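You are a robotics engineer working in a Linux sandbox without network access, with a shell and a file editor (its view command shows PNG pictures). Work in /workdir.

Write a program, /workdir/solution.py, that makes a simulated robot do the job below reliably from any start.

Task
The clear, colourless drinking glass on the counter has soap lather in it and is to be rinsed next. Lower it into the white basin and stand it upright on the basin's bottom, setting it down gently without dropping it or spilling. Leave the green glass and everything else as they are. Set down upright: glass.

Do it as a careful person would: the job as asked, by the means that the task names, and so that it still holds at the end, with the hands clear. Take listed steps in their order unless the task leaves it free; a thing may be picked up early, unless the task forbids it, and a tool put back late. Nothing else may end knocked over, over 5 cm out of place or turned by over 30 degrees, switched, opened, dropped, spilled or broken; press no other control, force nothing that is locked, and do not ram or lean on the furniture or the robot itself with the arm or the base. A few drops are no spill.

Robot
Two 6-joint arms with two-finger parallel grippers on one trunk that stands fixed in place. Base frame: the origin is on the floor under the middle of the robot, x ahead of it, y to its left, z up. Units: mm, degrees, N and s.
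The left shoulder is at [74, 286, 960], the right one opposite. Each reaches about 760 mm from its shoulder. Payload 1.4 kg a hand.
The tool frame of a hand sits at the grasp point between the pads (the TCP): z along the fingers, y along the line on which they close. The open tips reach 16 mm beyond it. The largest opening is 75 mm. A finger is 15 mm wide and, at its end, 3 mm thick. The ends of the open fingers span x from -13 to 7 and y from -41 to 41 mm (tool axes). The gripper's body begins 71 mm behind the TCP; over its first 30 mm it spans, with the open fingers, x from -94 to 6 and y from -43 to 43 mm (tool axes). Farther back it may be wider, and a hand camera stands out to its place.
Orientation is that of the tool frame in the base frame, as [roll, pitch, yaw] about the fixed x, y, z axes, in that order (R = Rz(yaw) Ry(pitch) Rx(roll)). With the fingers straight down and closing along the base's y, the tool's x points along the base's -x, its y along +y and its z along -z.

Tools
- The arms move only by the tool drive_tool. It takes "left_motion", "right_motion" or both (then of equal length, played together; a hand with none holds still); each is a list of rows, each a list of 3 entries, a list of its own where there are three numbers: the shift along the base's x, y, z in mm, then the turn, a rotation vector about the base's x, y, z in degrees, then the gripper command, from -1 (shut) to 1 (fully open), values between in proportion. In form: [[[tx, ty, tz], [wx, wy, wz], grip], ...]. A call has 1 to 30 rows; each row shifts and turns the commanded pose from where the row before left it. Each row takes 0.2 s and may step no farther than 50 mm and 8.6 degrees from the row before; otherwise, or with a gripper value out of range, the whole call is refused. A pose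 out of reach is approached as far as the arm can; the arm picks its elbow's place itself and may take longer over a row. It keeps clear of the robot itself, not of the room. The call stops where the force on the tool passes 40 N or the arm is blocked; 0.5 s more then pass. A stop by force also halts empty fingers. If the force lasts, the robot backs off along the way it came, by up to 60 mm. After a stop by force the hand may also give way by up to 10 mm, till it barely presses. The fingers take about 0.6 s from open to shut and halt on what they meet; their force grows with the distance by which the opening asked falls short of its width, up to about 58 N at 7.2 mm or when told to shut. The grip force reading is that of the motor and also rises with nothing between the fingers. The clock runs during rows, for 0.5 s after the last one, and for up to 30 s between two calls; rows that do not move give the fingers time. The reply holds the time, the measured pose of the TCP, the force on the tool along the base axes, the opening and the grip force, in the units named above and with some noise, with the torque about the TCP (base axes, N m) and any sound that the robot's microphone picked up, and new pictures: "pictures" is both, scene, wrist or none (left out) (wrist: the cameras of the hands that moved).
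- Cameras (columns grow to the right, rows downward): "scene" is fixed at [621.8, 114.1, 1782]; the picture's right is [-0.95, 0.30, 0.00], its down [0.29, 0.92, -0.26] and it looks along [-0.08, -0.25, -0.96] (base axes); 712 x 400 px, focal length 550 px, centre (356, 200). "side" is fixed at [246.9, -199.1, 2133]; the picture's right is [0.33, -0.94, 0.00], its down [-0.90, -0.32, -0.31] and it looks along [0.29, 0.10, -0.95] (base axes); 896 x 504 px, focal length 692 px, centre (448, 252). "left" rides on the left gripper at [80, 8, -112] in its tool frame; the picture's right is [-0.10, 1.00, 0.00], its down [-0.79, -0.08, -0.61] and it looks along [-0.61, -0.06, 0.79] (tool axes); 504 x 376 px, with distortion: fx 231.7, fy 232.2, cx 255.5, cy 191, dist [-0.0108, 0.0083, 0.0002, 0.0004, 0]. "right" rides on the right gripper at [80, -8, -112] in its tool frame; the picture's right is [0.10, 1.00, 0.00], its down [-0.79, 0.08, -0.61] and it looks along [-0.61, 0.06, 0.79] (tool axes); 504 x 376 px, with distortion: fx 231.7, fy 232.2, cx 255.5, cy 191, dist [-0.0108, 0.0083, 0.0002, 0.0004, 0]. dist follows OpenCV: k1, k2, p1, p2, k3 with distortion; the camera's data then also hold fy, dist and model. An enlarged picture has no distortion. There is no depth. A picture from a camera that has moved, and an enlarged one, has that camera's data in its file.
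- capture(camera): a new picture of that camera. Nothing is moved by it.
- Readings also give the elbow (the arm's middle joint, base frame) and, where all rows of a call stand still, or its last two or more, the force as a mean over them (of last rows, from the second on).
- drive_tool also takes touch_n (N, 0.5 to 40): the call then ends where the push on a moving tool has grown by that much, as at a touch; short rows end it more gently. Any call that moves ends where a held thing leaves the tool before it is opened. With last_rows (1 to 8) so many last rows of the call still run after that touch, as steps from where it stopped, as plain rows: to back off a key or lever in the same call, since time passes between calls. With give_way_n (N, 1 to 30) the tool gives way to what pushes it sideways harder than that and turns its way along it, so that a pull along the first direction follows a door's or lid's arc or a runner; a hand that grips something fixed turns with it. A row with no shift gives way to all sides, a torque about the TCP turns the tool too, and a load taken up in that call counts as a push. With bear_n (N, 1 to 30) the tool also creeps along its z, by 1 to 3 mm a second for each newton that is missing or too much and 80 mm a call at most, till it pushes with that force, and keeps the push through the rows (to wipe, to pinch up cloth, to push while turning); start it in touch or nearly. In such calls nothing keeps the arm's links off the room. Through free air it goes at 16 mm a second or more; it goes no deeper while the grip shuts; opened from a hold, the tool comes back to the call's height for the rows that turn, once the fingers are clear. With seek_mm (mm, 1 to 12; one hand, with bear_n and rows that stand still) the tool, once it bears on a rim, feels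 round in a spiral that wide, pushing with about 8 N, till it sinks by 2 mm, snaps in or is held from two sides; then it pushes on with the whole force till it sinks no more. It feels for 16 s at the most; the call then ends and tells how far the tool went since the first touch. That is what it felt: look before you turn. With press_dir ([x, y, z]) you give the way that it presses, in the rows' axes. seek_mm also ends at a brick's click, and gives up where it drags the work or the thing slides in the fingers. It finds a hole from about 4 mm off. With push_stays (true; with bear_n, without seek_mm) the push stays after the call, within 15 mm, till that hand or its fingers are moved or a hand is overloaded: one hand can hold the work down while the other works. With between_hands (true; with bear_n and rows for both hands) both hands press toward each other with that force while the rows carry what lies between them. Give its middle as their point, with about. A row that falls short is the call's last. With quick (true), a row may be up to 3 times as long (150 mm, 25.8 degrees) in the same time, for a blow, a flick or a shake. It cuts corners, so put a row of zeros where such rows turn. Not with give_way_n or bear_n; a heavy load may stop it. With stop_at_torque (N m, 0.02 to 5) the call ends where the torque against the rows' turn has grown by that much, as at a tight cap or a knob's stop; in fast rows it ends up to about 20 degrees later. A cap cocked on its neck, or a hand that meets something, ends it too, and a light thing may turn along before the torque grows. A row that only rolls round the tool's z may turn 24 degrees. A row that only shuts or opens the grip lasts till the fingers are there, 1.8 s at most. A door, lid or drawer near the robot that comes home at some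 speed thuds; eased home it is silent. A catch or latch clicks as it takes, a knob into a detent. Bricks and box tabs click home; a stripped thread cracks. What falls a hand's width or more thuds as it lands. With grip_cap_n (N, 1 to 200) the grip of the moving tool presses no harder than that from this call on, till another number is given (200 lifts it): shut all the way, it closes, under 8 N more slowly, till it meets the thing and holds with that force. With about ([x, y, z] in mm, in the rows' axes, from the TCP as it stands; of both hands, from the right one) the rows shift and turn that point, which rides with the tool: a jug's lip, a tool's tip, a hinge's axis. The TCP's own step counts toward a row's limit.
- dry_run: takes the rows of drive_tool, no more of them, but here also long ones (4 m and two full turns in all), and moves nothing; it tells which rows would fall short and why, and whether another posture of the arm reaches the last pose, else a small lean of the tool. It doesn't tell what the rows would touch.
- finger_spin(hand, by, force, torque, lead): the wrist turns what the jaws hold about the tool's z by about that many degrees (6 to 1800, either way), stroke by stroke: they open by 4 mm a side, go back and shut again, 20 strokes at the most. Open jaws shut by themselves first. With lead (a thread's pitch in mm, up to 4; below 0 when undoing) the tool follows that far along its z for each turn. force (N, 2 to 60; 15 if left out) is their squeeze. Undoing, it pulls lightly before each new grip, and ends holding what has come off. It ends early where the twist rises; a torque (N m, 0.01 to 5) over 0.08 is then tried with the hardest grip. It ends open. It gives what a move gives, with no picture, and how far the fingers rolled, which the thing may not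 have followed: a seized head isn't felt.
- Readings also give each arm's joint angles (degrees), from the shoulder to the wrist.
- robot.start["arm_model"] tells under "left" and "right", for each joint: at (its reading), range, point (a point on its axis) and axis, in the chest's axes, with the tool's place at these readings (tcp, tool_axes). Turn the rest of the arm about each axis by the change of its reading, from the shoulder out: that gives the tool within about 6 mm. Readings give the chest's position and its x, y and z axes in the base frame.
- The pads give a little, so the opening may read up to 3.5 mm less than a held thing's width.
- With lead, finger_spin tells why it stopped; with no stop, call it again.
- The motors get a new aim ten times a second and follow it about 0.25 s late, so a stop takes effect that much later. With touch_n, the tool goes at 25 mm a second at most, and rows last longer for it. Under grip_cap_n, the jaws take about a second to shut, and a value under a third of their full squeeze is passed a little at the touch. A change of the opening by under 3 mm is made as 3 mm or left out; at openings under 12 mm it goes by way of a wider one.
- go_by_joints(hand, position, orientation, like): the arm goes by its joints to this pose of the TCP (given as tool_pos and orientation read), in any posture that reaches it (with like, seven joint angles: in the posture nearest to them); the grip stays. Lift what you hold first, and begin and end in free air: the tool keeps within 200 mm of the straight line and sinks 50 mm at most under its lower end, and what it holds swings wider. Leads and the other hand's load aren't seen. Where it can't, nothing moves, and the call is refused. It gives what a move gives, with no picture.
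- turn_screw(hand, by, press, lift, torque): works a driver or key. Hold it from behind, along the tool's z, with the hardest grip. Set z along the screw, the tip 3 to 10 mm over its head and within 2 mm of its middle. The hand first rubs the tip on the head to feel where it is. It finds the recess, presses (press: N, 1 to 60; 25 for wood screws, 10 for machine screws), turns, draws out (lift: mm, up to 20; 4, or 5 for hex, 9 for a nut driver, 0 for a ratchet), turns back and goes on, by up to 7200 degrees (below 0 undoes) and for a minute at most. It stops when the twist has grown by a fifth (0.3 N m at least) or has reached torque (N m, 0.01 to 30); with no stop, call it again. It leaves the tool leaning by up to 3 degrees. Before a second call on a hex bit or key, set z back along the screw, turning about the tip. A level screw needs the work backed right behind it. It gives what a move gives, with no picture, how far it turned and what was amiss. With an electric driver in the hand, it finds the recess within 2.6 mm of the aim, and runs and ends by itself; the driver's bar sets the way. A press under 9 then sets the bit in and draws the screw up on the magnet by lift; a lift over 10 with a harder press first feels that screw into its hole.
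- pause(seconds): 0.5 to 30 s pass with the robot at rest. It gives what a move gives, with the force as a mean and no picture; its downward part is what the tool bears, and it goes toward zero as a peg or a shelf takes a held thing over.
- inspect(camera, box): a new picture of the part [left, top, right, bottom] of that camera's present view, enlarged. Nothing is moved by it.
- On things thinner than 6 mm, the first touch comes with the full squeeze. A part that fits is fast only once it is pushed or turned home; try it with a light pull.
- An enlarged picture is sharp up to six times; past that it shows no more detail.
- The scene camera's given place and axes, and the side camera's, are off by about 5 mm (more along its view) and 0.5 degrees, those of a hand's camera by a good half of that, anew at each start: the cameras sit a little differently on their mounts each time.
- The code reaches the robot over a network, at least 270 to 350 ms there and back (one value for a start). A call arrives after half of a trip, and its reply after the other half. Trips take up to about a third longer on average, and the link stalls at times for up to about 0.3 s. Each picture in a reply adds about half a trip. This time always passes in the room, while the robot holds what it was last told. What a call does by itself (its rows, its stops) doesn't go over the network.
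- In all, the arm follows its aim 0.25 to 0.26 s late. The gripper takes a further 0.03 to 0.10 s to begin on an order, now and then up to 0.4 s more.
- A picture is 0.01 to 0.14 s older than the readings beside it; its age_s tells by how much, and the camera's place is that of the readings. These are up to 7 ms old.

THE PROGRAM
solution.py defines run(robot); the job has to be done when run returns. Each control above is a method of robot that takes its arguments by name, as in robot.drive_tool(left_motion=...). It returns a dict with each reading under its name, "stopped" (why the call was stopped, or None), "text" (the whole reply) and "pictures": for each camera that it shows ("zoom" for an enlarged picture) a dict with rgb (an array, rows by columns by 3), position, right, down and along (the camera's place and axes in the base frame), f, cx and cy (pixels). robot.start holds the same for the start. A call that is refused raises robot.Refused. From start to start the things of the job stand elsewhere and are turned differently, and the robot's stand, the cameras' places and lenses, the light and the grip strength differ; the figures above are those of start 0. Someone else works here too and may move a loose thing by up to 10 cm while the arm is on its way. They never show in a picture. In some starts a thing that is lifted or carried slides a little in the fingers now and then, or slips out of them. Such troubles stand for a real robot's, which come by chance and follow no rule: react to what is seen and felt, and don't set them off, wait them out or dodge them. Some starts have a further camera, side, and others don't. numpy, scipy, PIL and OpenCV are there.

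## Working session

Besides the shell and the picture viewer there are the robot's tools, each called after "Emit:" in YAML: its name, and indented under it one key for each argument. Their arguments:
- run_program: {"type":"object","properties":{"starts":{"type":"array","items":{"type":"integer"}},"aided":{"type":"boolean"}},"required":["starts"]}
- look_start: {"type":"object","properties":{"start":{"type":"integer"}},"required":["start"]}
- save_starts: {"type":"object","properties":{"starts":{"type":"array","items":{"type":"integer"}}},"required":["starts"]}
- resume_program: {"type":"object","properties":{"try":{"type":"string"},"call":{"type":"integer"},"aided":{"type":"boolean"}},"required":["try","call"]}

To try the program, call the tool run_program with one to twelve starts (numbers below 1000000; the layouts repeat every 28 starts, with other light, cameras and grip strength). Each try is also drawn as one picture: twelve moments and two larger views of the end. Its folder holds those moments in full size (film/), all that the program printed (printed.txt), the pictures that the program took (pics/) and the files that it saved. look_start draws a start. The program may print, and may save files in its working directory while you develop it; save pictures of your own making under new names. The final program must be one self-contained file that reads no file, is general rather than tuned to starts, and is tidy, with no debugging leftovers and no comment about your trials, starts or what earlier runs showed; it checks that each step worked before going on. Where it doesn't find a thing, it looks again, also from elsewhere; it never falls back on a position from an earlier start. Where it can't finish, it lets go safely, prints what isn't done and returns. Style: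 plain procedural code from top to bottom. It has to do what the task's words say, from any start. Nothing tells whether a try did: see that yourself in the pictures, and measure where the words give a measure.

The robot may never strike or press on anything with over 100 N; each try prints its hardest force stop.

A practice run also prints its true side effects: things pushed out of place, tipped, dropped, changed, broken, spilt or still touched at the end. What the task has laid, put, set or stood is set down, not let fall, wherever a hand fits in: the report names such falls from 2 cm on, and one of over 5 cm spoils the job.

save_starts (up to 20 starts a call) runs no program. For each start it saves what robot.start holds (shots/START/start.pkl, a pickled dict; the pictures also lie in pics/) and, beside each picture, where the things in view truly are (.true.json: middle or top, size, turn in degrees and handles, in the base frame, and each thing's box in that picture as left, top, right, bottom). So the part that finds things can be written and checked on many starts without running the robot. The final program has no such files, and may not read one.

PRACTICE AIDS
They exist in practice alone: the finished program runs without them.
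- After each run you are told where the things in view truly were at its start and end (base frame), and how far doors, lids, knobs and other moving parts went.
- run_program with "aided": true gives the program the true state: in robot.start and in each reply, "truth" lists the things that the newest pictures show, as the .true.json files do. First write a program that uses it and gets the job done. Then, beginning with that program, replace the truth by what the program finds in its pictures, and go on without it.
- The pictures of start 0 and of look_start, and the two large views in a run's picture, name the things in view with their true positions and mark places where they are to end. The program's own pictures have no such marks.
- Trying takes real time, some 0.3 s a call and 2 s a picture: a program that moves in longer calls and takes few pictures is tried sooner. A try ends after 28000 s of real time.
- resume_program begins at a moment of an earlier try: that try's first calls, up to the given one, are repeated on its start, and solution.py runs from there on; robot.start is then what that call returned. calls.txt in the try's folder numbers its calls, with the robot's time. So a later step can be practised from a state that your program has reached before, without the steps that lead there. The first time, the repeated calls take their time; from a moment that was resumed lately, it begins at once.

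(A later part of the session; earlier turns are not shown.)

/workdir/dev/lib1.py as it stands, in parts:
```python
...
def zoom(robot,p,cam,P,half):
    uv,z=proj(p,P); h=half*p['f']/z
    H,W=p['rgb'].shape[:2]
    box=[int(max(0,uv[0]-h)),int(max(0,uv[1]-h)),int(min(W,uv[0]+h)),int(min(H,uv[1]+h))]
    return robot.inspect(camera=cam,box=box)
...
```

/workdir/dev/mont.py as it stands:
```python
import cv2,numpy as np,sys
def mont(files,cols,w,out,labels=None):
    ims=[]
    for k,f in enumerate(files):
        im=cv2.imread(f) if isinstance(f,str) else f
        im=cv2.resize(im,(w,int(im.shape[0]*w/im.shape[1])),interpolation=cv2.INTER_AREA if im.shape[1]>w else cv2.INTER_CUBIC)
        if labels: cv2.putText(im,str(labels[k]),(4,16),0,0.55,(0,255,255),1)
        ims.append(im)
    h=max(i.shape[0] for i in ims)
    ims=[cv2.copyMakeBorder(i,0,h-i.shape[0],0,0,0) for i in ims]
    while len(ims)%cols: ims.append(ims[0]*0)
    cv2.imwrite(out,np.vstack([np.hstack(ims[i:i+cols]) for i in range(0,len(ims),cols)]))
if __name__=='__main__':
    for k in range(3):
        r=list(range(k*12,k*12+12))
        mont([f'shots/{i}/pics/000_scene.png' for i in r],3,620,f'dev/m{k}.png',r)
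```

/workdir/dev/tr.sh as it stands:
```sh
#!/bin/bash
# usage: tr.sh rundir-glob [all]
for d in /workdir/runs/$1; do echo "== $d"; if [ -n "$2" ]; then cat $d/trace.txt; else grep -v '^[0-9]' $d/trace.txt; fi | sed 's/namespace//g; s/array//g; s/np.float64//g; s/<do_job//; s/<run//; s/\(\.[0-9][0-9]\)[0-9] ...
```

```bash
cd /workdir && python3 dev/au.py '016*'; dev/tr.sh 016_start102 all | cut -c1-150; for s in 74 71 99 67 56; do dev/tr.sh 016_start$s | grep '^plan' | tail -1; done; python3 - <<'EOF'
import sys,glob; sys.path.insert(0,'dev')
from mont import mont
f=[sorted(glob.glob(d+'/pics/*zoom.png'))[-1] for d in sorted(glob.glob('runs/016*'))]
mont(f,3,560,'dev/m.png',[x[9:17] for x in f])
EOF
```

```text
56 | R w7.0>6.8 dz31>34 t5 fall1 @-215,74 t0 | L w6.1>6.1 dz35>38 t3 fall1 @0,47 t5 | cov 100 67 97 93 77 81 98 100 83 100 rest 3.0 -0.6 sl 45 b 0.75
67 | R w5.4>5.0 dz44>50 t5 fall2 @-198,59 t0 | L w6.5>6.5 dz50>52 t6 fall3 @0,40 t5 | cov 36 40 25 21 34 33 27 28 83 81 79 96 78 100 rest 6.80 -1.1 sl 42 b 0.68
71 | R w8.4>8.1 dz29>34 t6 fall2 @-208,46 t0 | L w9.7>9.2 dz36>39 t5 fall2 @7,52 t6 | cov 61 55 56 53 61 61 85 60 80 64 57 95 100 rest 5.09 1.60 sl 48 b 0.77
74 | R w8.2>7.9 dz30>34 t4 fall1 @-203,93 t0 | L w7.1>6.9 dz24>25 t5 fall2 @9,60 t5 | cov 73 72 85 79 76 78 100 100 rest 3.79 -0.1 sl 57 b 0.71
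99 | R w10.3>10.3 dz30>35 t3 fall1 @-206,62 t0 | L w10.6>10.3 dz36>39 t5 fall2 @6,42 t6 | cov 66 68 87 69 74 70 100 100 rest 4.5 -0.3 sl 51 b 0.72
102 | R w8.6>8.3 dz26>28 t7 fall3 @-195,79 t0 | L w7.2>6.7 dz24>28 t5 fall2 @16,53 t6 | cov 81 80 71 67 78 71 100 100 rest 3.89 1.80 sl 54 b 0.75
== /workdir/runs/016_start102
1 t4 l set_opening<measure_basin<find_basin 6 [265.6 60.7 990.5] Fz 0.0 w 0.0 el 82.5 [([721, -340, 862], 0, 820)] 
2 t6 l move<travel<measure_basin 8 [460.2 113.2 998.1] Fz -0.8 w 0.0 el 59.4 [([721, -340, 862], 0, 820)] 
3 capture left [([721, -340, 862], 0, 820)]
fits [(([ 2.8, -4.7]), ([-5.7, -1.5, 2.7]), 0.72), (([ 6.6, -6.9]), ([-6.8, -2.6, 3. ]), 0.71), (([ 7.1, -5. ]), ([-5.9, -2.6, 3. ]), 0.75), (([ 3.3, 
basin [718. 107. -0.9] [725.1 102. -0.9] 0.75
4 inspect scene [([721, -340, 862], 0, 820)]
rings [(0.81, ([ 721.2, -332.4, 909.8]), ([-0.4, 0. ]), 0)] 38.7 [81]
rings [(0.8, ([ 714. , -396.3, 882. ]), ([-0.6, -0.2]), 0)] 41.5 [80 31 27]
5 inspect scene [([721, -340, 862], 0, 820)]
rings [(0.71, ([ 737.3, -157.3, 900.3]), ([-1.1, -0.2]), 0.9)] 41.5 [71 28 27]
plan 10 60 (heading=(-58.9), slope=60, side=-1) 25.55 40
6 t25 l move<travel<step_aside 10 [ 267.5 300.7 1001.9] Fz 1.3 w 0.0 el 102.3 [([721, -340, 862], 0, 820)] 
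pinch right (heading=(-2.80), slope=57, side=1)
7 t28 r set_opening<close_in<take_glass 5 [ 312.2 -240.8 1022.8] Fz 0.3 w 44.0 el 87.1 [([721, -340, 862], 0, 820)] 
8 t31 r move<travel<close_in 12 [ 635.5 -326. 1003. ] Fz -2.6 w 44.0 el 45.7 [([721, -340, 862], 0, 820)] 
9 inspect scene [([721, -340, 862], 0, 820)]
rings [(0.67, ([ 737.1, -158.4, 899.7]), ([-1. , -0.1]), 0.82)] 41.5 [66 32 31]
10 capture right [([721, -340, 862], 0, 820)]
rings [(0.78, ([ 718.9, -340.8, 897.9]), ([ 0.2, -1.8]), 0)] 38.7 [77 77 77 77 62 55 41 35 35 34]
see right want [ 721.2 -332.4 909.8] got [ 719.2 -344.2 898.7]
pinch right (heading=(-3.83), slope=54, side=1)
11 t37 r move<settle<close_in 9 [ 727.5 -310. 936.4] Fz 2.0 w 44.0 el 39.6 [([721, -340, 862], 0, 820)] 
12 t39 r move<settle<take_glass 4 [ 725.5 -308.8 918.8] Fz 0.8 w 44.0 el 43.7 [([721, -340, 862], 0, 820)] 
13 t41 r move<settle<take_glass 6 [ 725.1 -308. 885. ] Fz 2.1 w 44.0 el 49.6 [([721, -340, 862], 0, 820)] 
14 t42 r move<settle<take_glass 2 [ 725.9 -308.7 886.9] Fz 0.2 w 44.0 el 49.5 [([721, -340, 862], 0, 820)] 
15 t46 r set_opening<take_glass<relay 9 [ 726.3 -310.2 889. ] Fz 0.9 w 8.6 el 49.4 [([718, -342, 863], 3, 819)] 
route [([ 719.2, -344.2, 898.7]), ([ 516.3, -137.7, 898.7]), ([521. , 165.2, 898.7])] 40.0
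16 t47 r move<settle<carry 5 [ 719.8 -308.9 910.1] Fz -3.6 w 8.3 el 42.7 [([711, -338, 882], 4, 837)] 
17 t49 r move<settle<carry 4 [ 725.6 -310.8 926. ] Fz -3.0 w 8.3 el 40.5 [([717, -340, 898], 4, 852)] 
18 t53 r move<carry<carry_to_front 16 [ 505.3 -105.9 925.2] Fz -1.7 w 8.3 el 113.0 [([511, -135, 899], 4, 854)] 
19 t57 r move<carry<carry_to_front 16 [499.9 193.3 927.9] Fz -4.4 w 8.3 el 44.9 [([518, 172, 899], 4, 853)] 
20 t59 r move<settle<carry 2 [498.9 191. 931.9] Fz -3.7 w 8.3 el 44.2 [([516, 170, 902], 3, 857)] 
21 t61 r move<carry<set_down 5 [499.3 193.1 914.9] Fz -1.5 w 8.3 el 49.7 [([517, 172, 886], 4, 840)] 
22 t62 r lower_to_rest<set_down<relay 3 [499.2 193.7 911. ] Fz -0.6 w 8.3 el 50.8 [([517, 173, 882], 4, 836)] 
23 t64 r lower_to_rest<set_down<relay 3 [498.7 193. 905.3] Fz -0.6 w 8.3 el 52.1 [([517, 172, 876], 4, 831)] 
24 t65 r lower_to_rest<set_down<relay 3 [498.8 193.1 901.6] Fz -0.3 w 8.3 el 53.1 [([517, 172, 872], 4, 827)] 
25 t66 r lower_to_rest<set_down<relay 3 [498.5 193.3 898.8] Fz 0.5 w 8.3 el 53.9 [([517, 172, 869], 4, 824)] 
26 t68 r lower_to_rest<set_down<relay 3 [499.3 194. 898.5] Fz 0.6 w 8.3 el 54.0 [([517, 173, 870], 4, 824)] 
27 t70 r lower_to_rest<set_down<relay 3 [499.6 193.6 894.6] Fz -0.1 w 8.3 el 55.0 [([517, 173, 865], 5, 819)] 
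28 t71 r lower_to_rest<set_down<relay 3 [502. 195.6 892.8] Fz -1.1 w 8.3 el 56.2 [([520, 176, 864], 6, 818)] 
29 t72 r lower_to_rest<set_down<relay 3 [502.5 196.6 893.3] Fz 3.0 w 8.3 el 58.1 [([521, 177, 865], 7, 818)] 
30 t74 r lower_to_rest<set_down<relay 3 [502.1 195.8 892.9] Fz 2.2 w 8.3 el 60.1 [([521, 177, 865], 7, 817)] 
rest 3.89
31 t75 r let_go<set_down<relay 2 [502.5 195.6 893.3] Fz -0.2 w 8.3 el 60.0 [([521, 177, 865], 7, 817)] 
32 t79 r set_opening<let_go<set_down 12 [502.6 196. 893.4] Fz -0.3 w 44.5 el 60.0 [([522, 182, 862], 0, 820)] 
33 t81 r move<let_go<set_down 8 [504.3 196.1 950.2] Fz -1.4 w 44.5 el 51.1 [([522, 182, 862], 0, 820)] 
34 t86 r move<travel<step_aside 21 [ 266.8 -302.2 998.7] Fz 1.7 w 44.5 el 104.6 [([522, 182, 862], 0, 820)] 
plan 10 60 (heading=(-58.9), slope=60, side=-1) 25.55 40
pinch left (heading=(-43.9), slope=60, side=-1)
35 t91 l set_opening<close_in<take_glass 5 [ 265.7 302.5 1001.2] Fz -1.0 w 44.0 el 102.7 [([522, 182, 862], 0, 820)] 
36 t95 l move<travel<close_in 17 [493.6 190. 996. ] Fz -1.4 w 44.0 el 91.3 [([522, 182, 862], 0, 820)] 
37 inspect scene [([522, 182, 862], 0, 820)]
rings [(0.71, ([ 736.8, -160.3, 898.7]), ([-1. , -0.2]), 1)] 41.5 [70 29 28]
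38 capture left [([522, 182, 862], 0, 820)]
rings [(1, ([523.6, 172.5, 894.5]), ([3.6, 2.1]), 0)] 38.7 [99 99 99 99 58 51 49 49 47 44]
see left want [521. 165.2 903. ] got [529.9 176.3 896. ]
plan 10 60 (heading=(-52.9), slope=63, side=-1) 17.23 40
pinch left (heading=(-37.9), slope=63, side=-1)
39 t104 l move<settle<close_in 7 [511.2 145.2 924.6] Fz 1.9 w 44.0 el 121.2 [([522, 182, 862], 0, 820)] 
40 t105 l move<settle<close_in 2 [517. 143.8 933.9] Fz -3.1 w 44.0 el 120.1 [([522, 182, 862], 0, 820)] 
41 t106 l move<settle<take_glass 4 [512.4 143.6 911.4] Fz 2.0 w 44.0 el 122.8 [([522, 182, 862], 0, 820)] 
42 t109 l move<settle<take_glass 6 [512.1 144.2 885.9] Fz 1.4 w 44.0 el 125.1 [([522, 182, 862], 0, 820)] 
43 t112 l set_opening<take_glass<put_in_basin 9 [513.9 144.5 887.3] Fz 2.0 w 7.2 el 125.3 [([527, 173, 863], 1, 820)] 
plan 10 60 (heading=(-52.9), slope=63, side=-1) 17.23 40
route [([529.9, 176.3, 896. ]), ([521.2, 176.4, 896. ]), ([521. , 165.2, 896. ])] 40.0
44 t116 l move<settle<carry 5 [508.9 145.4 923. ] Fz -5.0 w 6.7 el 121.3 [([520, 172, 894], 5, 849)] 
45 t118 l move<carry<put_in_basin 8 [630.3 138.1 904.4] Fz 0.1 w 6.7 el 80.9 [([647, 162, 875], 4, 830)] 
46 t121 l move<settle<carry 6 [712.3 135.9 873.7] Fz -0.4 w 6.7 el 40.0 [([731, 160, 850], 4, 805)] 
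47 t123 l move<settle<carry 7 [709. 137.6 788.4] Fz 0.5 w 6.7 el 48.9 [([724, 164, 759], 4, 714)] 
48 t124 l move<settle<carry 2 [713. 135.7 791.9] Fz 0.0 w 6.7 el 47.8 [([728, 163, 762], 3, 717)] 
49 t126 l move<carry<set_down 5 [712.3 135.1 770.7] Fz 0.5 w 6.7 el 47.2 [([727, 162, 741], 4, 696)] 
50 t128 l lower_to_rest<set_down<put_in_basin 3 [713.8 135.2 769.2] Fz 0.9 w 6.7 el 47.3 [([729, 161, 740], 4, 695)] 
51 t129 l lower_to_rest<set_down<put_in_basin 3 [713.6 135.2 765.8] Fz 1.5 w 6.7 el 47.3 [([729, 161, 737], 4, 691)] 
52 t130 l lower_to_rest<set_down<put_in_basin 3 [713.8 135.1 762. ] Fz -0.3 w 6.7 el 47.4 [([730, 161, 733], 4, 688)] 
53 t132 l lower_to_rest<set_down<put_in_basin 3 [714. 134.5 758.5] Fz 0.4 w 6.7 el 48.0 [([730, 161, 730], 4, 684)] 
54 t134 l lower_to_rest<set_down<put_in_basin 3 [712.9 134.8 753.7] Fz -0.2 w 6.7 el 48.5 [([729, 161, 725], 4, 679)] 
55 t135 l lower_to_rest<set_down<put_in_basin 3 [712.5 134.7 750.7] Fz 0.9 w 6.7 el 48.8 [([729, 161, 722], 4, 677)] 
56 t136 l lower_to_rest<set_down<put_in_basin 3 [714.1 134.8 749.8] Fz 3.2 w 6.7 el 48.5 [([731, 161, 722], 4, 677)] 
57 t138 l lower_to_rest<set_down<put_in_basin 3 [715.8 134.5 749.5] Fz 2.7 w 6.7 el 48.7 [([733, 161, 722], 4, 676)] 
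58 t140 l lower_to_rest<set_down<put_in_basin 3 [717.1 133.9 749.1] Fz 2.0 w 6.7 el 49.4 [([736, 160, 722], 4, 676)] 
rest 1.80
59 t141 l let_go<set_down<put_in_basin 2 [717.6 134.2 749.5] Fz -0.4 w 6.7 el 49.2 [([736, 160, 722], 4, 676)] 
60 t144 l set_opening<let_go<set_down 12 [717.2 133.6 749.7] Fz -1.1 w 44.5 el 49.1 [([733, 156, 720], 6, 673)] 
61 t146 l move<let_go<set_down 8 [717.5 134.1 804. ] Fz -2.1 w 44.5 el 51.5 [([733, 156, 720], 6, 673)] 
62 t149 l move<settle<travel 9 [718.9 134.3 897.9] Fz -2.0 w 44.5 el 45.0 [([733, 156, 720], 6, 673)] 
63 t154 l move<travel<stands_in_basin 19 [510.3 225.8 998.7] Fz 0.5 w 44.5 el 46.2 [([733, 156, 720], 6, 673)] 
64 capture left [([733, 156, 720], 6, 673)]
65 inspect left [([733, 156, 720], 6, 673)]
rings [(1, ([733. , 144.4, 756. ]), ([-6.3, -2. ]), 0)] 38.7 [99 99 99 99 99 99 99 99 58 36]
The clear glass stands upright in the basin.
66 t160 l move<travel<step_aside 9 [ 268.7 299.1 1002.4] Fz 1.2 w 44.5 el 101.2 [([733, 156, 720], 6, 673)] 
plan 10 60 (heading=(-53.7), slope=60, side=-1) 18.76 40
plan 10 60 (heading=(-60.3), slope=57, side=-1) 27.82 44
plan 10 60 (heading=(-58.9), slope=57, side=-1) 24.20 44
plan 10 60 (heading=(-62.6), slope=42, side=-1) 28.39 48
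plan 10 60 (heading=(-62), slope=42, side=-1) 28.39 48
```

View /workdir/dev/m.png

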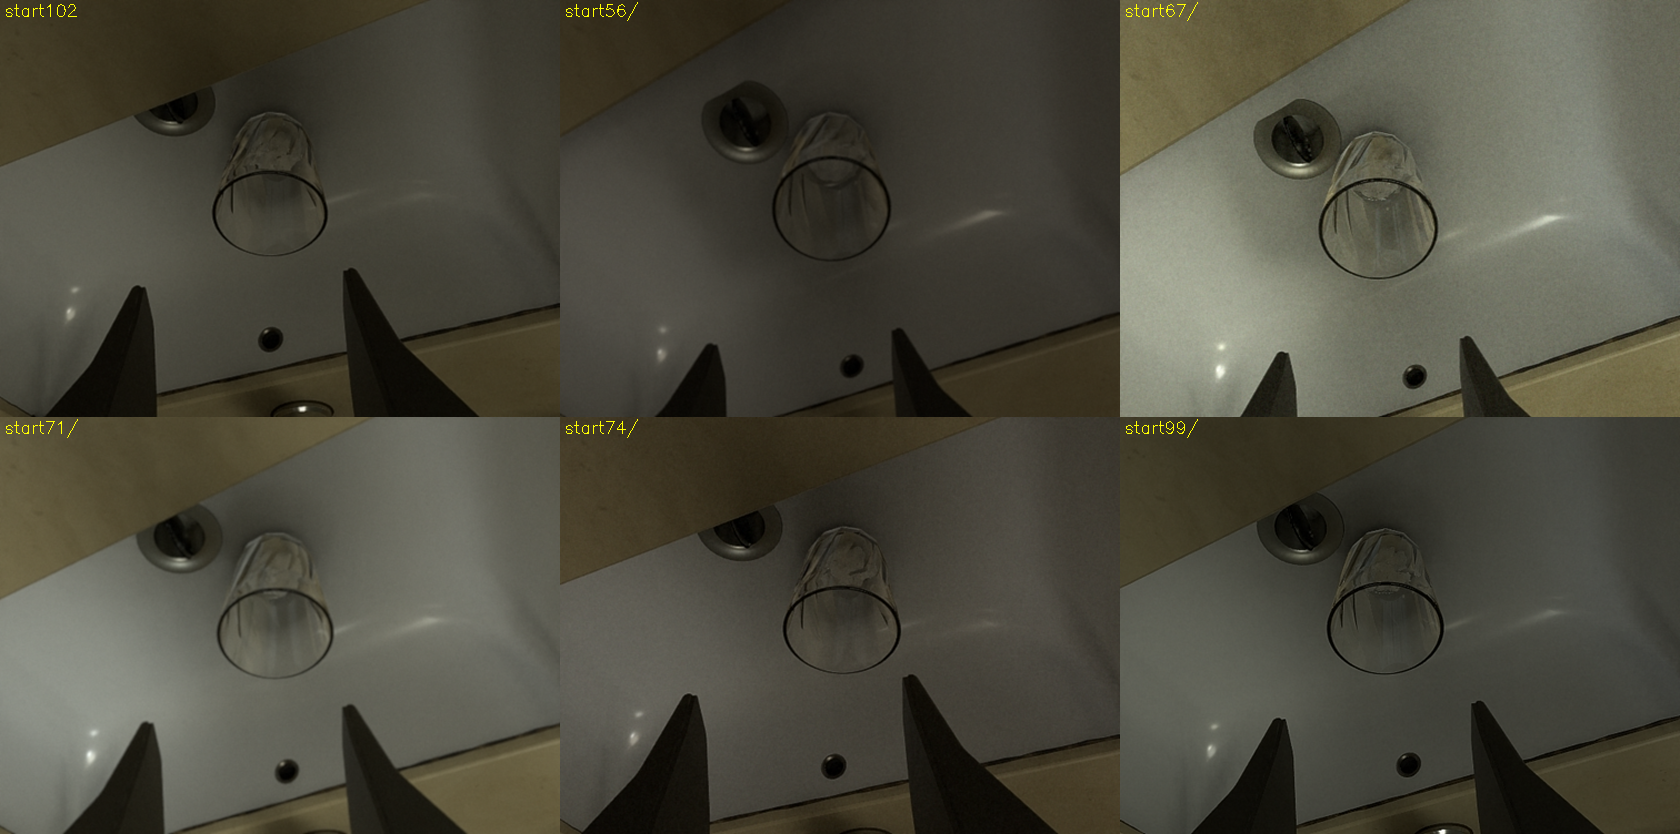

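```bash
cd /workdir && for s in 67 71 99; do dev/tr.sh 016_start$s all | sed -n '5,36p' | grep -v 'move<\|plan\|pinch' | cut -c1-130; done; python3 - <<'EOF'
import sys,glob; sys.path.insert(0,'dev')
from mont import mont
f=[]
for s in (67,71,99):
    d=f'runs/016_start{s}'
    f+=[d+'/pics/000_scene.png']+sorted(glob.glob(d+'/pics/*zoom.png'))[:3]
mont(f,4,480,'dev/m.png',[x[9:17]+x[-13:-4] for x in f])
EOF
```

```text
fits [(([ 3.8, 45.6]), ([ 9. , 12.7, 1.7]), 0.51), (([ 4., 37.]), ([ 8.7, 12.1, 1.2]), 0.49), (([ -2.5, -37.5]), ([ 2.9, 6. , -3.4
basin [664. 72. -0.6] [661.5 34.5 -0.6] 0.68
4 inspect scene [([666, -378, 862], 0, 820)]
rings [(0.36, ([ 663. , -362.8, 903.5]), ([ 0. , -1.1]), 0)] 38.7 [35 20]
rings [(0.4, ([ 674.1, -378.2, 895.4]), ([ 2. , -1.2]), 0)] 41.5 [39 27 24]
5 inspect scene [([666, -378, 862], 0, 820)]
rings [(0.25, ([ 395.9, -457.6, 900.6]), ([ 0. , -0.1]), 0)] 38.7 [24 23 23]
rings [(0.21, ([ 390.7, -447.2, 894.2]), ([-0. , -0.1]), 0)] 41.5 [21 20 19]
8 capture scene [([666, -378, 862], 0, 820)]
9 inspect scene [([666, -378, 862], 0, 820)]
rings [(0.34, ([ 629.4, -396.1, 877. ]), ([-4. , 4.3]), 0)] 38.7 [34 30 25]
rings [(0.33, ([ 581.1, -342.9, 885.1]), ([0.4, 0.1]), 0)] 41.5 [33 31 28]
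11 capture left [([666, -378, 862], 0, 820)]
12 inspect left [([666, -378, 862], 0, 820)]
rings [(0.27, ([593.3, 83.6, 758. ]), ([ 9.4, -4.1]), 0)] 38.7 [27 25 25 25 24 24 22 22 22 22]
14 capture left [([666, -378, 862], 0, 820)]
15 inspect left [([666, -378, 862], 0, 820)]
rings [(0.28, ([585.5, 20. , 724.4]), ([-0.7, -4.3]), 0)] 38.7 [28 22 21 21 20 20 20 20 19 19]
18 capture right [([666, -378, 862], 0, 820)]
rings [(0.83, ([ 672.5, -384.5, 908. ]), ([-2.1, 3.4]), 0)] 38.7 [83 81 81 80 80 79 77 72 70 49]
see right want [ 666.7 -425.6 903. ] got [ 668.3 -378. 906.6]
19 t52 r set_opening<close_in<take_glass 5 [ 588.1 -409.9 1015.6] Fz 1.4 w 43.9 el 41.9 [([666, -378, 862], 0, 820)] 
21 capture right [([666, -378, 862], 0, 820)]
fits [(([ 8.6, -24.6]), ([1. , 1.3, 1.3]), 0.77), (([ 4.4, -19.3]), ([1.9, 2.1, 2. ]), 0.73), (([ 9.6, -30.9]), ([0.3, 0.7, 1. ]),
basin [706. 128. -0.3] [710. 102.6 -0.3] 0.77
4 inspect scene [([695, -380, 862], 0, 820)]
rings [(0.61, ([ 700.9, -104.8, 924.7]), ([-0.9, 0.1]), 0.98)] 38.7 [60 33 25]
rings [(0.55, ([ 727.6, -175.1, 889. ]), ([ 0. , -1.7]), 1)] 41.5 [55 31 27]
5 inspect scene [([695, -380, 862], 0, 820)]
rings [(0.57, ([ 694.1, -387.7, 888.9]), ([0.5, 0. ]), 0)] 38.7 [56]
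rings [(0.53, ([ 695.2, -399.4, 883.3]), ([-0., -2.]), 0)] 41.5 [52 31 26]
8 capture scene [([695, -380, 862], 0, 820)]
9 inspect scene [([695, -380, 862], 0, 820)]
rings [(0.61, ([ 700.5, -103.8, 925.2]), ([-0.3, 0. ]), 0.98)] 38.7 [60 35]
rings [(0.61, ([ 729. , -179.1, 887.3]), ([-0.2, 0. ]), 0.99)] 41.5 [61 33 25]
10 inspect scene [([695, -380, 862], 0, 820)]
rings [(0.85, ([ 689.2, -372.6, 895.1]), ([ 0.1, -0.1]), 0)] 38.7 [84]
11 t32 r set_opening<close_in<take_glass 5 [ 266.5 -301.1 1000.1] Fz 1.1 w 44.0 el 104.2 [([695, -380, 862], 0, 820)] 
13 inspect scene [([695, -380, 862], 0, 820)]
rings [(0.6, ([ 730.1, -181.8, 885.7]), ([ 0.5, -0.9]), 0.94)] 41.5 [60 43 31]
14 capture right [([695, -380, 862], 0, 820)]
rings [(0.8, ([ 694. , -384.2, 905.4]), ([-1.9, -0.2]), 0)] 38.7 [80 79 79 78 53 53 51 45 36 35]
see right want [ 689.2 -372.6 895.1] got [ 691.2 -384.4 903.7]
16 capture right [([695, -380, 862], 0, 820)]
rings [(0.64, ([ 692.7, -379.9, 905.5]), ([ 0.6, -0.1]), 0)] 38.7 [64 52 51 50 43 34 31 31 31 30]
fits [(([ -6.3, -13.5]), ([-0.6, 0.9, 0.8]), 0.6), (([ -4.3, -21.7]), ([-1. , 0.7, -0.4]), 0.7), (([ -2.3, -15.4]), ([0.1, 0.7, 0.
basin [720. 111. -0.9] [713.3 97.3 -0.9] 0.72
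4 inspect scene [([695, -380, 862], 0, 820)]
rings [(0.66, ([ 744.8, -129.6, 922.6]), ([-1. , -1.3]), 0.91)] 38.7 [66]
rings [(0.68, ([ 739.4, -182.8, 894.9]), ([-1.1, -1.2]), 0.9)] 41.5 [67 34 25]
5 inspect scene [([695, -380, 862], 0, 820)]
rings [(0.87, ([ 697.1, -378.4, 902.1]), ([-0., -0.]), 0)] 38.7 [86]
7 t26 r set_opening<close_in<take_glass 5 [ 307.8 -246.6 990.6] Fz 1.1 w 44.1 el 96.7 [([695, -380, 862], 0, 820)] 
9 inspect scene [([695, -380, 862], 0, 820)]
rings [(0.69, ([ 739. , -184.9, 894. ]), ([-0.5, -0.8]), 0.93)] 41.5 [68 38 30]
10 capture right [([695, -380, 862], 0, 820)]
rings [(0.74, ([ 705.3, -383.8, 907.6]), ([-1.9, -0.1]), 0)] 38.7 [73 73 73 72 57 52 51 51 40 38]
see right want [ 697.1 -378.4 902.1] got [ 702.3 -384. 905.7]
14 t43 r set_opening<take_glass<relay 9 [ 710.1 -348.9 892.7] Fz -0.3 w 10.3 el 56.2 [([702, -382, 863], 1, 819)] 
route [([ 702.3, -384. , 905.7]), ([ 504.5, -142.5, 905.7]), ([509.2, 160.5, 905.7])] 40.0
22 t61 r lower_to_rest<set_down<relay 3 [482.9 186.1 902.8] Fz 0.5 w 10.3 el 57.7 [([504, 157, 869], 1, 826)] 
23 t63 r lower_to_rest<set_down<relay 3 [483.1 187.2 899.6] Fz 0.2 w 10.3 el 57.7 [([505, 158, 866], 1, 822)] 
```

View /workdir/dev/m.png

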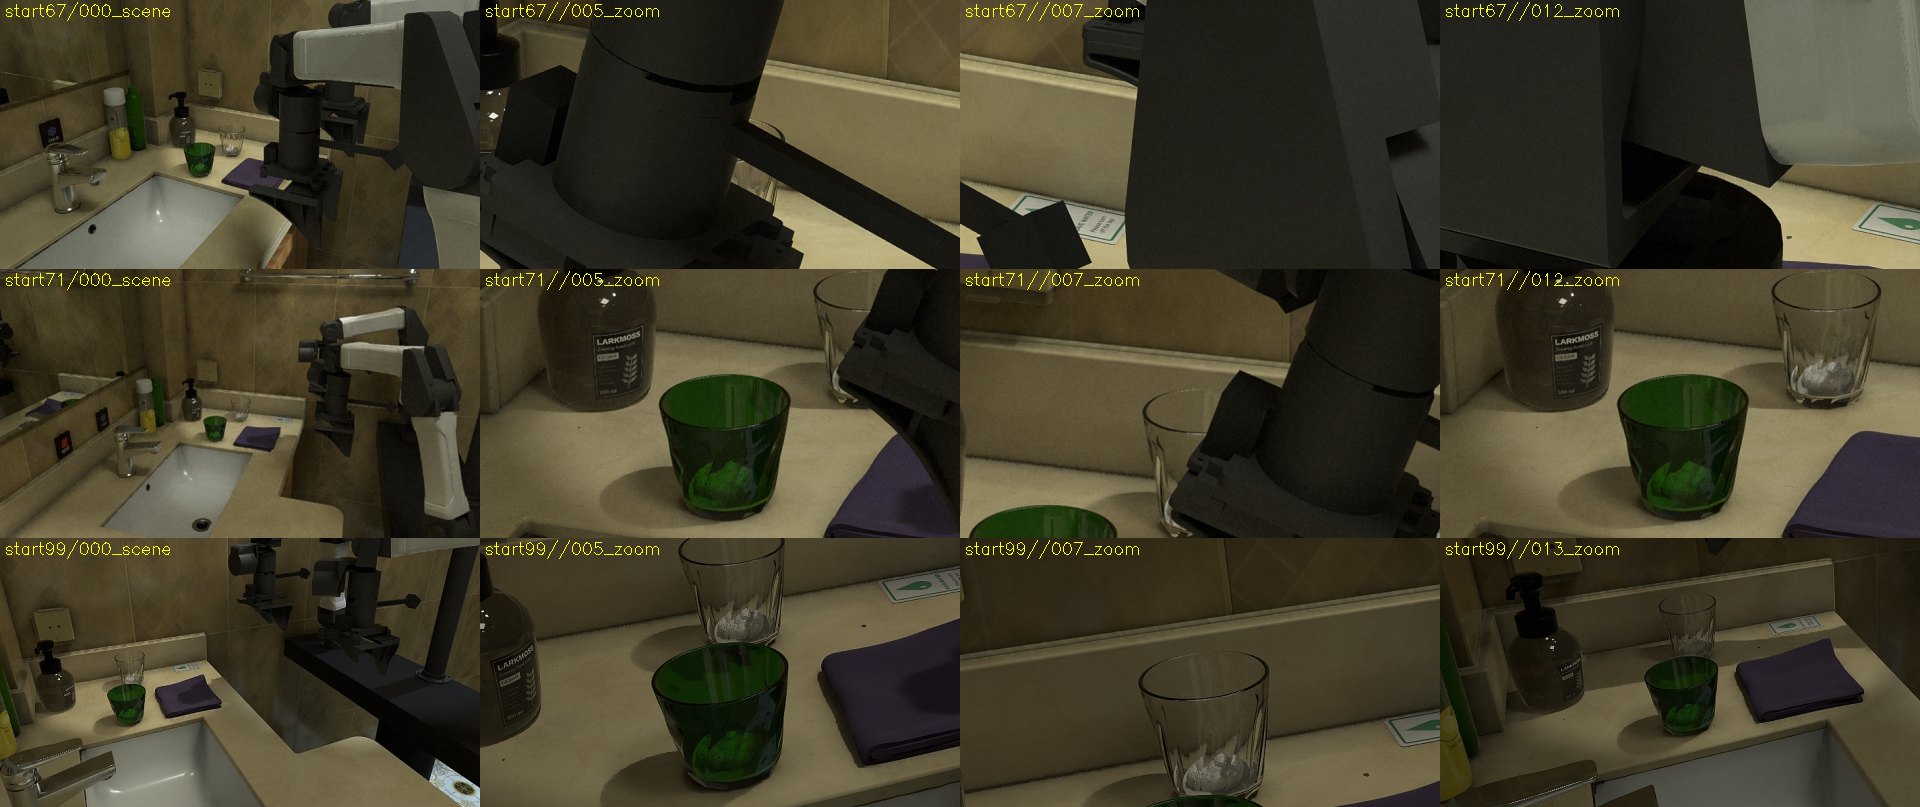

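```bash
cd /workdir && wc -l dev/core.py && sed -n 1,330p dev/core.py
```

```text
956 dev/core.py
"""Stand the clear drinking glass upright on the bottom of the white basin.

The glass is wider than the grippers open, so a hand pinches its wall at the rim.
Only the left hand has room at the basin's bottom. A glass beyond its reach is first
brought over by the right hand and stood on the counter in front of the basin.

Lengths are in mm and angles in degrees. The glass is known by the middle of its rim,
the basin by the x, y and yaw of its opening.
"""
from types import SimpleNamespace

import cv2
import numpy as np
from scipy import ndimage, optimize
from scipy.spatial.transform import Rotation

UP = np.array([0.0, 0.0, 1.0])

# Measures of the washstand and the glasses. The basin's own x points away from the robot.
COUNTER_Z = 820.0
BASIN_HALF = np.array([139.0, 233.0])
BASIN_DEPTH = 140.0
SEAM_DEPTHS = ((12.0, 13.0), (8.0, 18.0))  # where the white begins under the near, far, right and left edge
FRONT_LANE = -205.0  # the middle of the strip of counter in front of the basin
RIM_RADIUS, RIM_HEIGHT = 38.7, 83.0
GREEN_RADIUS, GREEN_HEIGHT = 41.5, 74.0

# The arms and the pinch.
JOINTS = [0, 1, 3, 4, 5, 6]
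LEAST_BEND = 26.0  # a straighter elbow makes the arm unsteady
FRICTION_LAG = np.array([0.25, 0.9, 0.7, 0.4, 0.5, 0.3])
CAMERA_BODY, CAMERA_RADIUS = np.array([86.0, 0.0, -120.0]), 20.0
PINCH_RADIUS, PINCH_DEPTH, WALL_TAPER = 35.5, 9.0, 5.0
ENTRY_OPENING = 44.0
FIRM_OPENING = 3.3  # the opening grows with the depth of the pinch, as the wall is curved
HOVER = 44.0
CARRY_LIFT = 40.0


class Unfinished(Exception):
    """The job cannot be carried on."""


class Setback(Exception):
    """A step went wrong, but a new look and a new try may mend it."""


# ---------------------------------------------------------------- geometry

def turn(vector):
    return Rotation.from_rotvec(vector, degrees=True).as_matrix()


def turn_between(first, second):
    return Rotation.from_matrix(second @ first.T).as_rotvec(degrees=True)


def level_direction(heading):
    return turn(heading * UP)[:, 0]


def tool_axes(heading, slope, lean=0.0):
    """Fingers tipped from straight down by slope towards heading, and leaning sideways by lean."""
    return turn(heading * UP) @ turn([lean, 0, 0]) @ turn([0, -slope, 0]) @ np.diag([-1.0, 1.0, -1.0])


def from_basin(basin, x, y, z):
    return np.array([basin[0], basin[1], z]) + turn(basin[2] * UP) @ [x, y, 0.0]


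def to_basin(basin, point):
    return (turn(-basin[2] * UP) @ (point - [basin[0], basin[1], 0.0]))[:2]


def circle(centre, axis, radius, count):
    first = np.cross([0.0, 1.0, 0.0], axis)
    first /= np.linalg.norm(first)
    angles = np.linspace(0, 2 * np.pi, count, endpoint=False)[:, None]
    return np.asarray(centre)[..., None, :] + radius * (np.cos(angles) * first + np.sin(angles) * np.cross(axis, first))


def raised(pose, height):
    return pose[0] + height * UP, pose[1]


def over_basin(basin, point):
    return bool(np.all(np.abs(to_basin(basin, point)) < BASIN_HALF))


def tilt(axis):
    return np.degrees(np.arccos(np.clip(axis[2], -1, 1)))


def elevation(eye, point):
    return np.degrees(np.arctan2(eye[2] - point[2], level_distance(eye, point)))


def level_distance(first, second):
    return np.linalg.norm((np.asarray(first) - second)[..., :2], axis=-1)


# ---------------------------------------------------------------- pictures

def project(pic, points):
    """Pixel coordinates of points in the base frame; far outside for points behind the camera."""
    offset = np.asarray(points, float) - pic["position"]
    depth = offset @ pic["along"]
    x = offset @ pic["right"] / np.maximum(depth, 1.0)
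    y = offset @ pic["down"] / np.maximum(depth, 1.0)
    if pic.get("dist") is not None:
        k1, k2, p1, p2, k3 = pic["dist"]
        r2 = np.minimum(x * x + y * y, 4.0)
        gain = 1 + k1 * r2 + k2 * r2 ** 2 + k3 * r2 ** 3
        x, y = (x * gain + 2 * p1 * x * y + p2 * (r2 + 2 * x * x),
                y * gain + 2 * p2 * x * y + p1 * (r2 + 2 * y * y))
    pixels = np.stack([pic["cx"] + pic["f"] * x, pic["cy"] + pic.get("fy", pic["f"]) * y], -1) - 0.5
    return np.where(depth[..., None] > 1.0, pixels, -1e4)


def pixels_per_mm(pic, point):
    return pic["f"] / max((np.asarray(point) - pic["position"]) @ pic["along"], 50.0)


def sample(image, pixels):
    """Interpolated values of a one-channel image, NaN outside it."""
    return ndimage.map_coordinates(image, [pixels[..., 1], pixels[..., 0]], order=1, cval=np.nan)


def log_colour(pic, blur):
    return np.log(cv2.GaussianBlur(pic["rgb"].astype(np.float32), (0, 0), blur) + 8.0)


def turned(pic, tcp, error):
    """The picture as taken by a hand that is turned by error about its TCP."""
    axes = {key: error @ pic[key] for key in ("right", "down", "along")}
    return {**pic, **axes, "position": tcp + error @ (pic["position"] - tcp)}


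def placed(rig, camera, pic):
    """A hand's picture, placed by how the hand is known to be turned beyond its reading. Others stay as they are."""
    if camera not in rig.arms:
        return pic
    tcp, axes = read_pose(rig, camera)
    return turned(pic, tcp, axes @ rig.arms[camera].bias @ axes.T)


def take_picture(rig, camera):
    return placed(rig, camera, rig.robot.capture(camera=camera)["pictures"][camera])


def enlarge(rig, camera, pic, point, reach):
    """An enlarged picture of what lies within reach of a point, or None if that is out of view."""
    middle, half = project(pic, point), reach * pixels_per_mm(pic, point)
    size = pic["rgb"].shape[1::-1]
    low, high = np.maximum(middle - half, 0), np.minimum(middle + half, size)
    if np.any(high - low < half):
        return None
    box = [int(v) for v in (*low, *high)]
    return placed(rig, camera, rig.robot.inspect(camera=camera, box=box)["pictures"]["zoom"])


# ---------------------------------------------------------------- seeing a rim

def outline(pic, centre, axis, radius, count):
    """Pixels along a circle in space, with the unit normals of its image."""
    pixels = project(pic, circle(centre, axis, radius, count))
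    tangent = np.roll(pixels, -1, -2) - np.roll(pixels, 1, -2)
    tangent /= np.linalg.norm(tangent, axis=-1, keepdims=True) + 1e-9
    return pixels, tangent[..., ::-1] * [1, -1]


def line_depth(middle, one, other):
    """How much darker the middle is than both of its sides."""
    return np.maximum(np.minimum(2 * np.minimum(one, other), (one + other) / 2 + middle) - 2 * middle, 0)


def shifted(image, dx, dy):
    return cv2.warpAffine(image, np.float32([[1, 0, dx], [0, 1, dy]]), image.shape[::-1], borderMode=cv2.BORDER_REPLICATE)


def line_maps(pic, scale, slack):
    """For 12 directions, whether a dark line as thin as a rim passes within slack mm of each pixel (0 to 1)."""
    grey = log_colour(pic, max(0.5, 0.45 * scale)).mean(-1)
    gap = max(1.6, 2.2 * scale)
    near = cv2.getStructuringElement(cv2.MORPH_ELLIPSE, (2 * max(1, round(slack * scale)) + 1,) * 2)
    maps = []
    for angle in np.arange(12) * np.pi / 12:
        dx, dy = gap * np.cos(angle), gap * np.sin(angle)
        line = (grey + shifted(grey, -0.6 * dy, 0.6 * dx) + shifted(grey, 0.6 * dy, -0.6 * dx)) / 3
        maps.append(cv2.dilate(np.tanh(line_depth(line, shifted(line, dx, dy), shifted(line, -dx, -dy)) / 0.12), near))
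    return np.stack(maps)


def ring_support(maps, pixels, normals):
    """The mean line strength along outlines."""
    which = np.rint(np.arctan2(normals[..., 1], normals[..., 0]) * 12 / np.pi).astype(int) % 12
    col, row = np.rint(pixels[..., 0]).astype(int), np.rint(pixels[..., 1]).astype(int)
    inside = (col >= 0) & (col < maps.shape[2]) & (row >= 0) & (row < maps.shape[1])
    return (maps[which, row * inside, col * inside] * inside).mean(-1)


def ring_seeds(pic, middle, reach, radius, rises, count):
    """The likeliest places for a level ring within reach of middle, count of them for each rise above it."""
    maps = line_maps(pic, pixels_per_mm(pic, middle), 1.5)
    steps = np.arange(-reach, reach + 0.1, 2.5)
    seeds = []
    for rise in rises:
        grid = middle + np.stack(np.meshgrid(steps, steps, [rise], indexing="ij"), -1)[:, :, 0]
        score = np.array([ring_support(maps, *outline(pic, line, UP, radius, 40)) for line in grid])
        score -= 0.7 * ndimage.uniform_filter(score, 12)
        peaks = np.argwhere(score == ndimage.maximum_filter(score, 7))
        seeds += [grid[i, j] for i, j in peaks[np.argsort(-score[tuple(peaks.T)])[:count]]]
    return seeds


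def fit_ring(pic, centre, radius, height_sd, tilt_sd):
    """Fit a ring to the dark line near its outline; height_sd and tilt_sd say how freely it may rise and tip.

    Gives its centre, its axis and its cover, the share of it that lies on the line."""
    scale = pixels_per_mm(pic, centre)
    grey = log_colour(pic, max(0.5, 0.35 * scale)).mean(-1)
    unit = max(0.8, 0.6 * scale)
    gap = round(2 * max(1.6, 2.2 * scale) / unit)

    def ring(x):
        return centre + x[:3], turn([x[3], x[4], 0.0]) @ UP

    def misses(x):
        return ((project(pic, circle(*ring(x), radius, 120)) - found) * normals).sum(1) / unit

    x = np.zeros(5)
    for width in (7, 4, 3, 2, 2):
        pixels, normals = outline(pic, *ring(x), radius, 120)
        steps = np.arange(-2 * width - gap, 2 * width + gap + 1) * unit / 2
        profile = sample(grey, pixels[:, None] + steps[:, None] * normals[:, None])
        profile = (profile + np.roll(profile, 1, 0) + np.roll(profile, -1, 0)) / 3
        depth = np.nan_to_num(line_depth(profile[:, gap:-gap], profile[:, :-2 * gap], profile[:, 2 * gap:]))
        steps = steps[gap:-gap]
        best = np.argmax(depth * (1 - 0.5 * (steps / steps[-1]) ** 2), 1)
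        weight = np.tanh(depth[np.arange(len(best)), best] / 0.08)
        found = pixels + steps[best, None] * normals
        x = optimize.least_squares(lambda x: np.r_[weight * misses(x), x[2] / height_sd, x[3:] / tilt_sd],
                                   x, loss="cauchy", f_scale=max(0.7, width / 4), max_nfev=15).x
    centre, axis, cover = *ring(x), float(np.mean(weight * (np.abs(misses(x)) < 1.2)))
    return SimpleNamespace(centre=centre, axis=axis, cover=cover)


def green_share(pic, centre):
    """The share of green pixels within a rim."""
    red, green, blue = np.moveaxis(log_colour(pic, 1.0), -1, 0)
    pixels = project(pic, np.concatenate([circle(centre, UP, radius, 36) for radius in (20, 27, 33)]))
    return float(np.mean(sample(green - np.maximum(red, blue), pixels) > 0.18))


def find_rings(pic, middle, reach, radius, level):
    """The rings of that radius within reach of middle, the best first. Unless level, their height and tilt are free."""
    rises, height_sd, tilt_sd = ((0,), 2.0, 0.3) if level else (range(-30, 31, 10), 10.0, 5.0)
    most_rise, most_tilt = (25, 4) if level else (40, 13)
    seeds = [seed for seed in ring_seeds(pic, middle, reach, radius, rises, 3) if elevation(pic["position"], seed) > 14]
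    rings = sorted((fit_ring(pic, seed, radius, height_sd, tilt_sd) for seed in seeds), key=lambda ring: -ring.cover)
    print("DBG rings", [(round(r.cover, 2), r.centre, np.degrees(r.axis[:2]), round(green_share(pic, r.centre), 2)) for r in rings[:1]], radius, np.array([100 * r.cover for r in rings[:10]]).astype(int))
    return [ring for ring in rings
            if ring.cover > 0.58 and abs(ring.centre[2] - middle[2]) < most_rise and tilt(ring.axis) < most_tilt]


def clear_rim(pic, middle, reach, level):
    """The rim of the clear glass within reach of middle, or None."""
    rings = find_rings(pic, middle, reach, RIM_RADIUS, level)
    return next((ring for ring in rings if green_share(pic, ring.centre) < 0.25), None)


def green_rim(pic, middle, reach):
    """The rim of the green glass within reach of middle, or None. From above only its width tells it apart."""
    rings = find_rings(pic, np.r_[middle[:2], COUNTER_Z + GREEN_HEIGHT], reach, GREEN_RADIUS, True)
    from_above = elevation(pic["position"], middle) > 55
    return next((ring for ring in rings if from_above or green_share(pic, ring.centre) > 0.25), None)


# ---------------------------------------------------------------- seeing the basin

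def whiteness(pic):
    """High on white and grey, low on the beige counter and on purple, NaN where it is too dark to tell."""
    colour = log_colour(pic, 0.8)
    red, green, blue = np.moveaxis(colour, -1, 0)
    white = blue - (red + green) / 2 - 4 * np.maximum((red + blue) / 2 - green - 0.08, 0)
    return np.where(colour.mean(-1) > np.log(30), np.clip(white, -0.36, 0.0), np.nan)


def basin_border(pic, basins):
    """Points along the border of the white as this camera sees it, and their inward directions."""
    spots, inward, depths = [], [], []
    for k in (0, 1):
        for sign, depth in zip((-1.0, 1.0), SEAM_DEPTHS[k]):
            for place in np.arange(15 - BASIN_HALF[1 - k], BASIN_HALF[1 - k] - 10, 12.0):
                spots.append(np.roll([sign * BASIN_HALF[k], place], k))
                inward.append(np.roll([-sign, 0.0], k))
                depths.append(depth)
    frame = np.swapaxes(turn(basins[..., 2:] * UP)[..., :2], -1, -2)
    inward = np.array(inward) @ frame
    points = np.array(spots) @ frame + (basins * [1, 1, 0] + COUNTER_Z * UP)[..., None, :]
    points[..., 2] -= depths * (((pic["position"] - points) * inward).sum(-1) > 0)
    return points, inward


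def basin_contrast(pic, white, basins, margin):
    """The share of each basin's border that is white inside and beige outside."""
    points, inward = basin_border(pic, basins)
    outside, inside, deep = (sample(white, project(pic, points + k * inward)) for k in (-margin, margin, 60.0))
    inside = np.where(deep + 0.05 < inside, deep + 0.05, inside)
    return np.nan_to_num(np.tanh((inside - outside) / 0.12)).mean(-1)


def fit_basin(pic, white, xs, ys):
    """The best basin among those with their middle at xs and ys, refined, and the contrast along its border."""
    basins = np.stack(np.meshgrid(xs, ys, [-8.0, 0.0, 8.0]), -1).reshape(-1, 3)
    basin = basins[np.argmax(basin_contrast(pic, white, basins, 14.0))]
    for step, margin in ((4.0, 8.0), (2.0, 4.0), (1.0, 2.5)):
        basins = basin + np.stack(np.meshgrid(*[np.arange(-4, 5) * step] * 3), -1).reshape(-1, 3) * [1, 1, 0.3]
        basin = basins[np.argmax(basin_contrast(pic, white, basins, margin))]
    return basin, float(basin_contrast(pic, white, basin, 6.0))


def mask_hand(white, pic, tcp, axes):
    """Blank out the shut fingers and the gripper's body in the picture of that hand."""
    fingers = [[x, y * w, z] for y in (-1, 1) for x, w, z in ((7, 5, 20), (-13, 5, 20), (7, 32, -55), (-94, 32, -55))]
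    body = [[x, y, z] for y in (-50, 50) for x in (10, -94) for z in (-55, -130)]
    mask = np.zeros(white.shape, np.uint8)
    for part in (fingers, body):
        cv2.fillConvexPoly(mask, cv2.convexHull(project(pic, tcp + np.array(part) @ axes.T).astype(np.int32)), 1)
    return np.where(cv2.dilate(mask, np.ones((15, 15), np.uint8)) > 0, np.nan, white)
```

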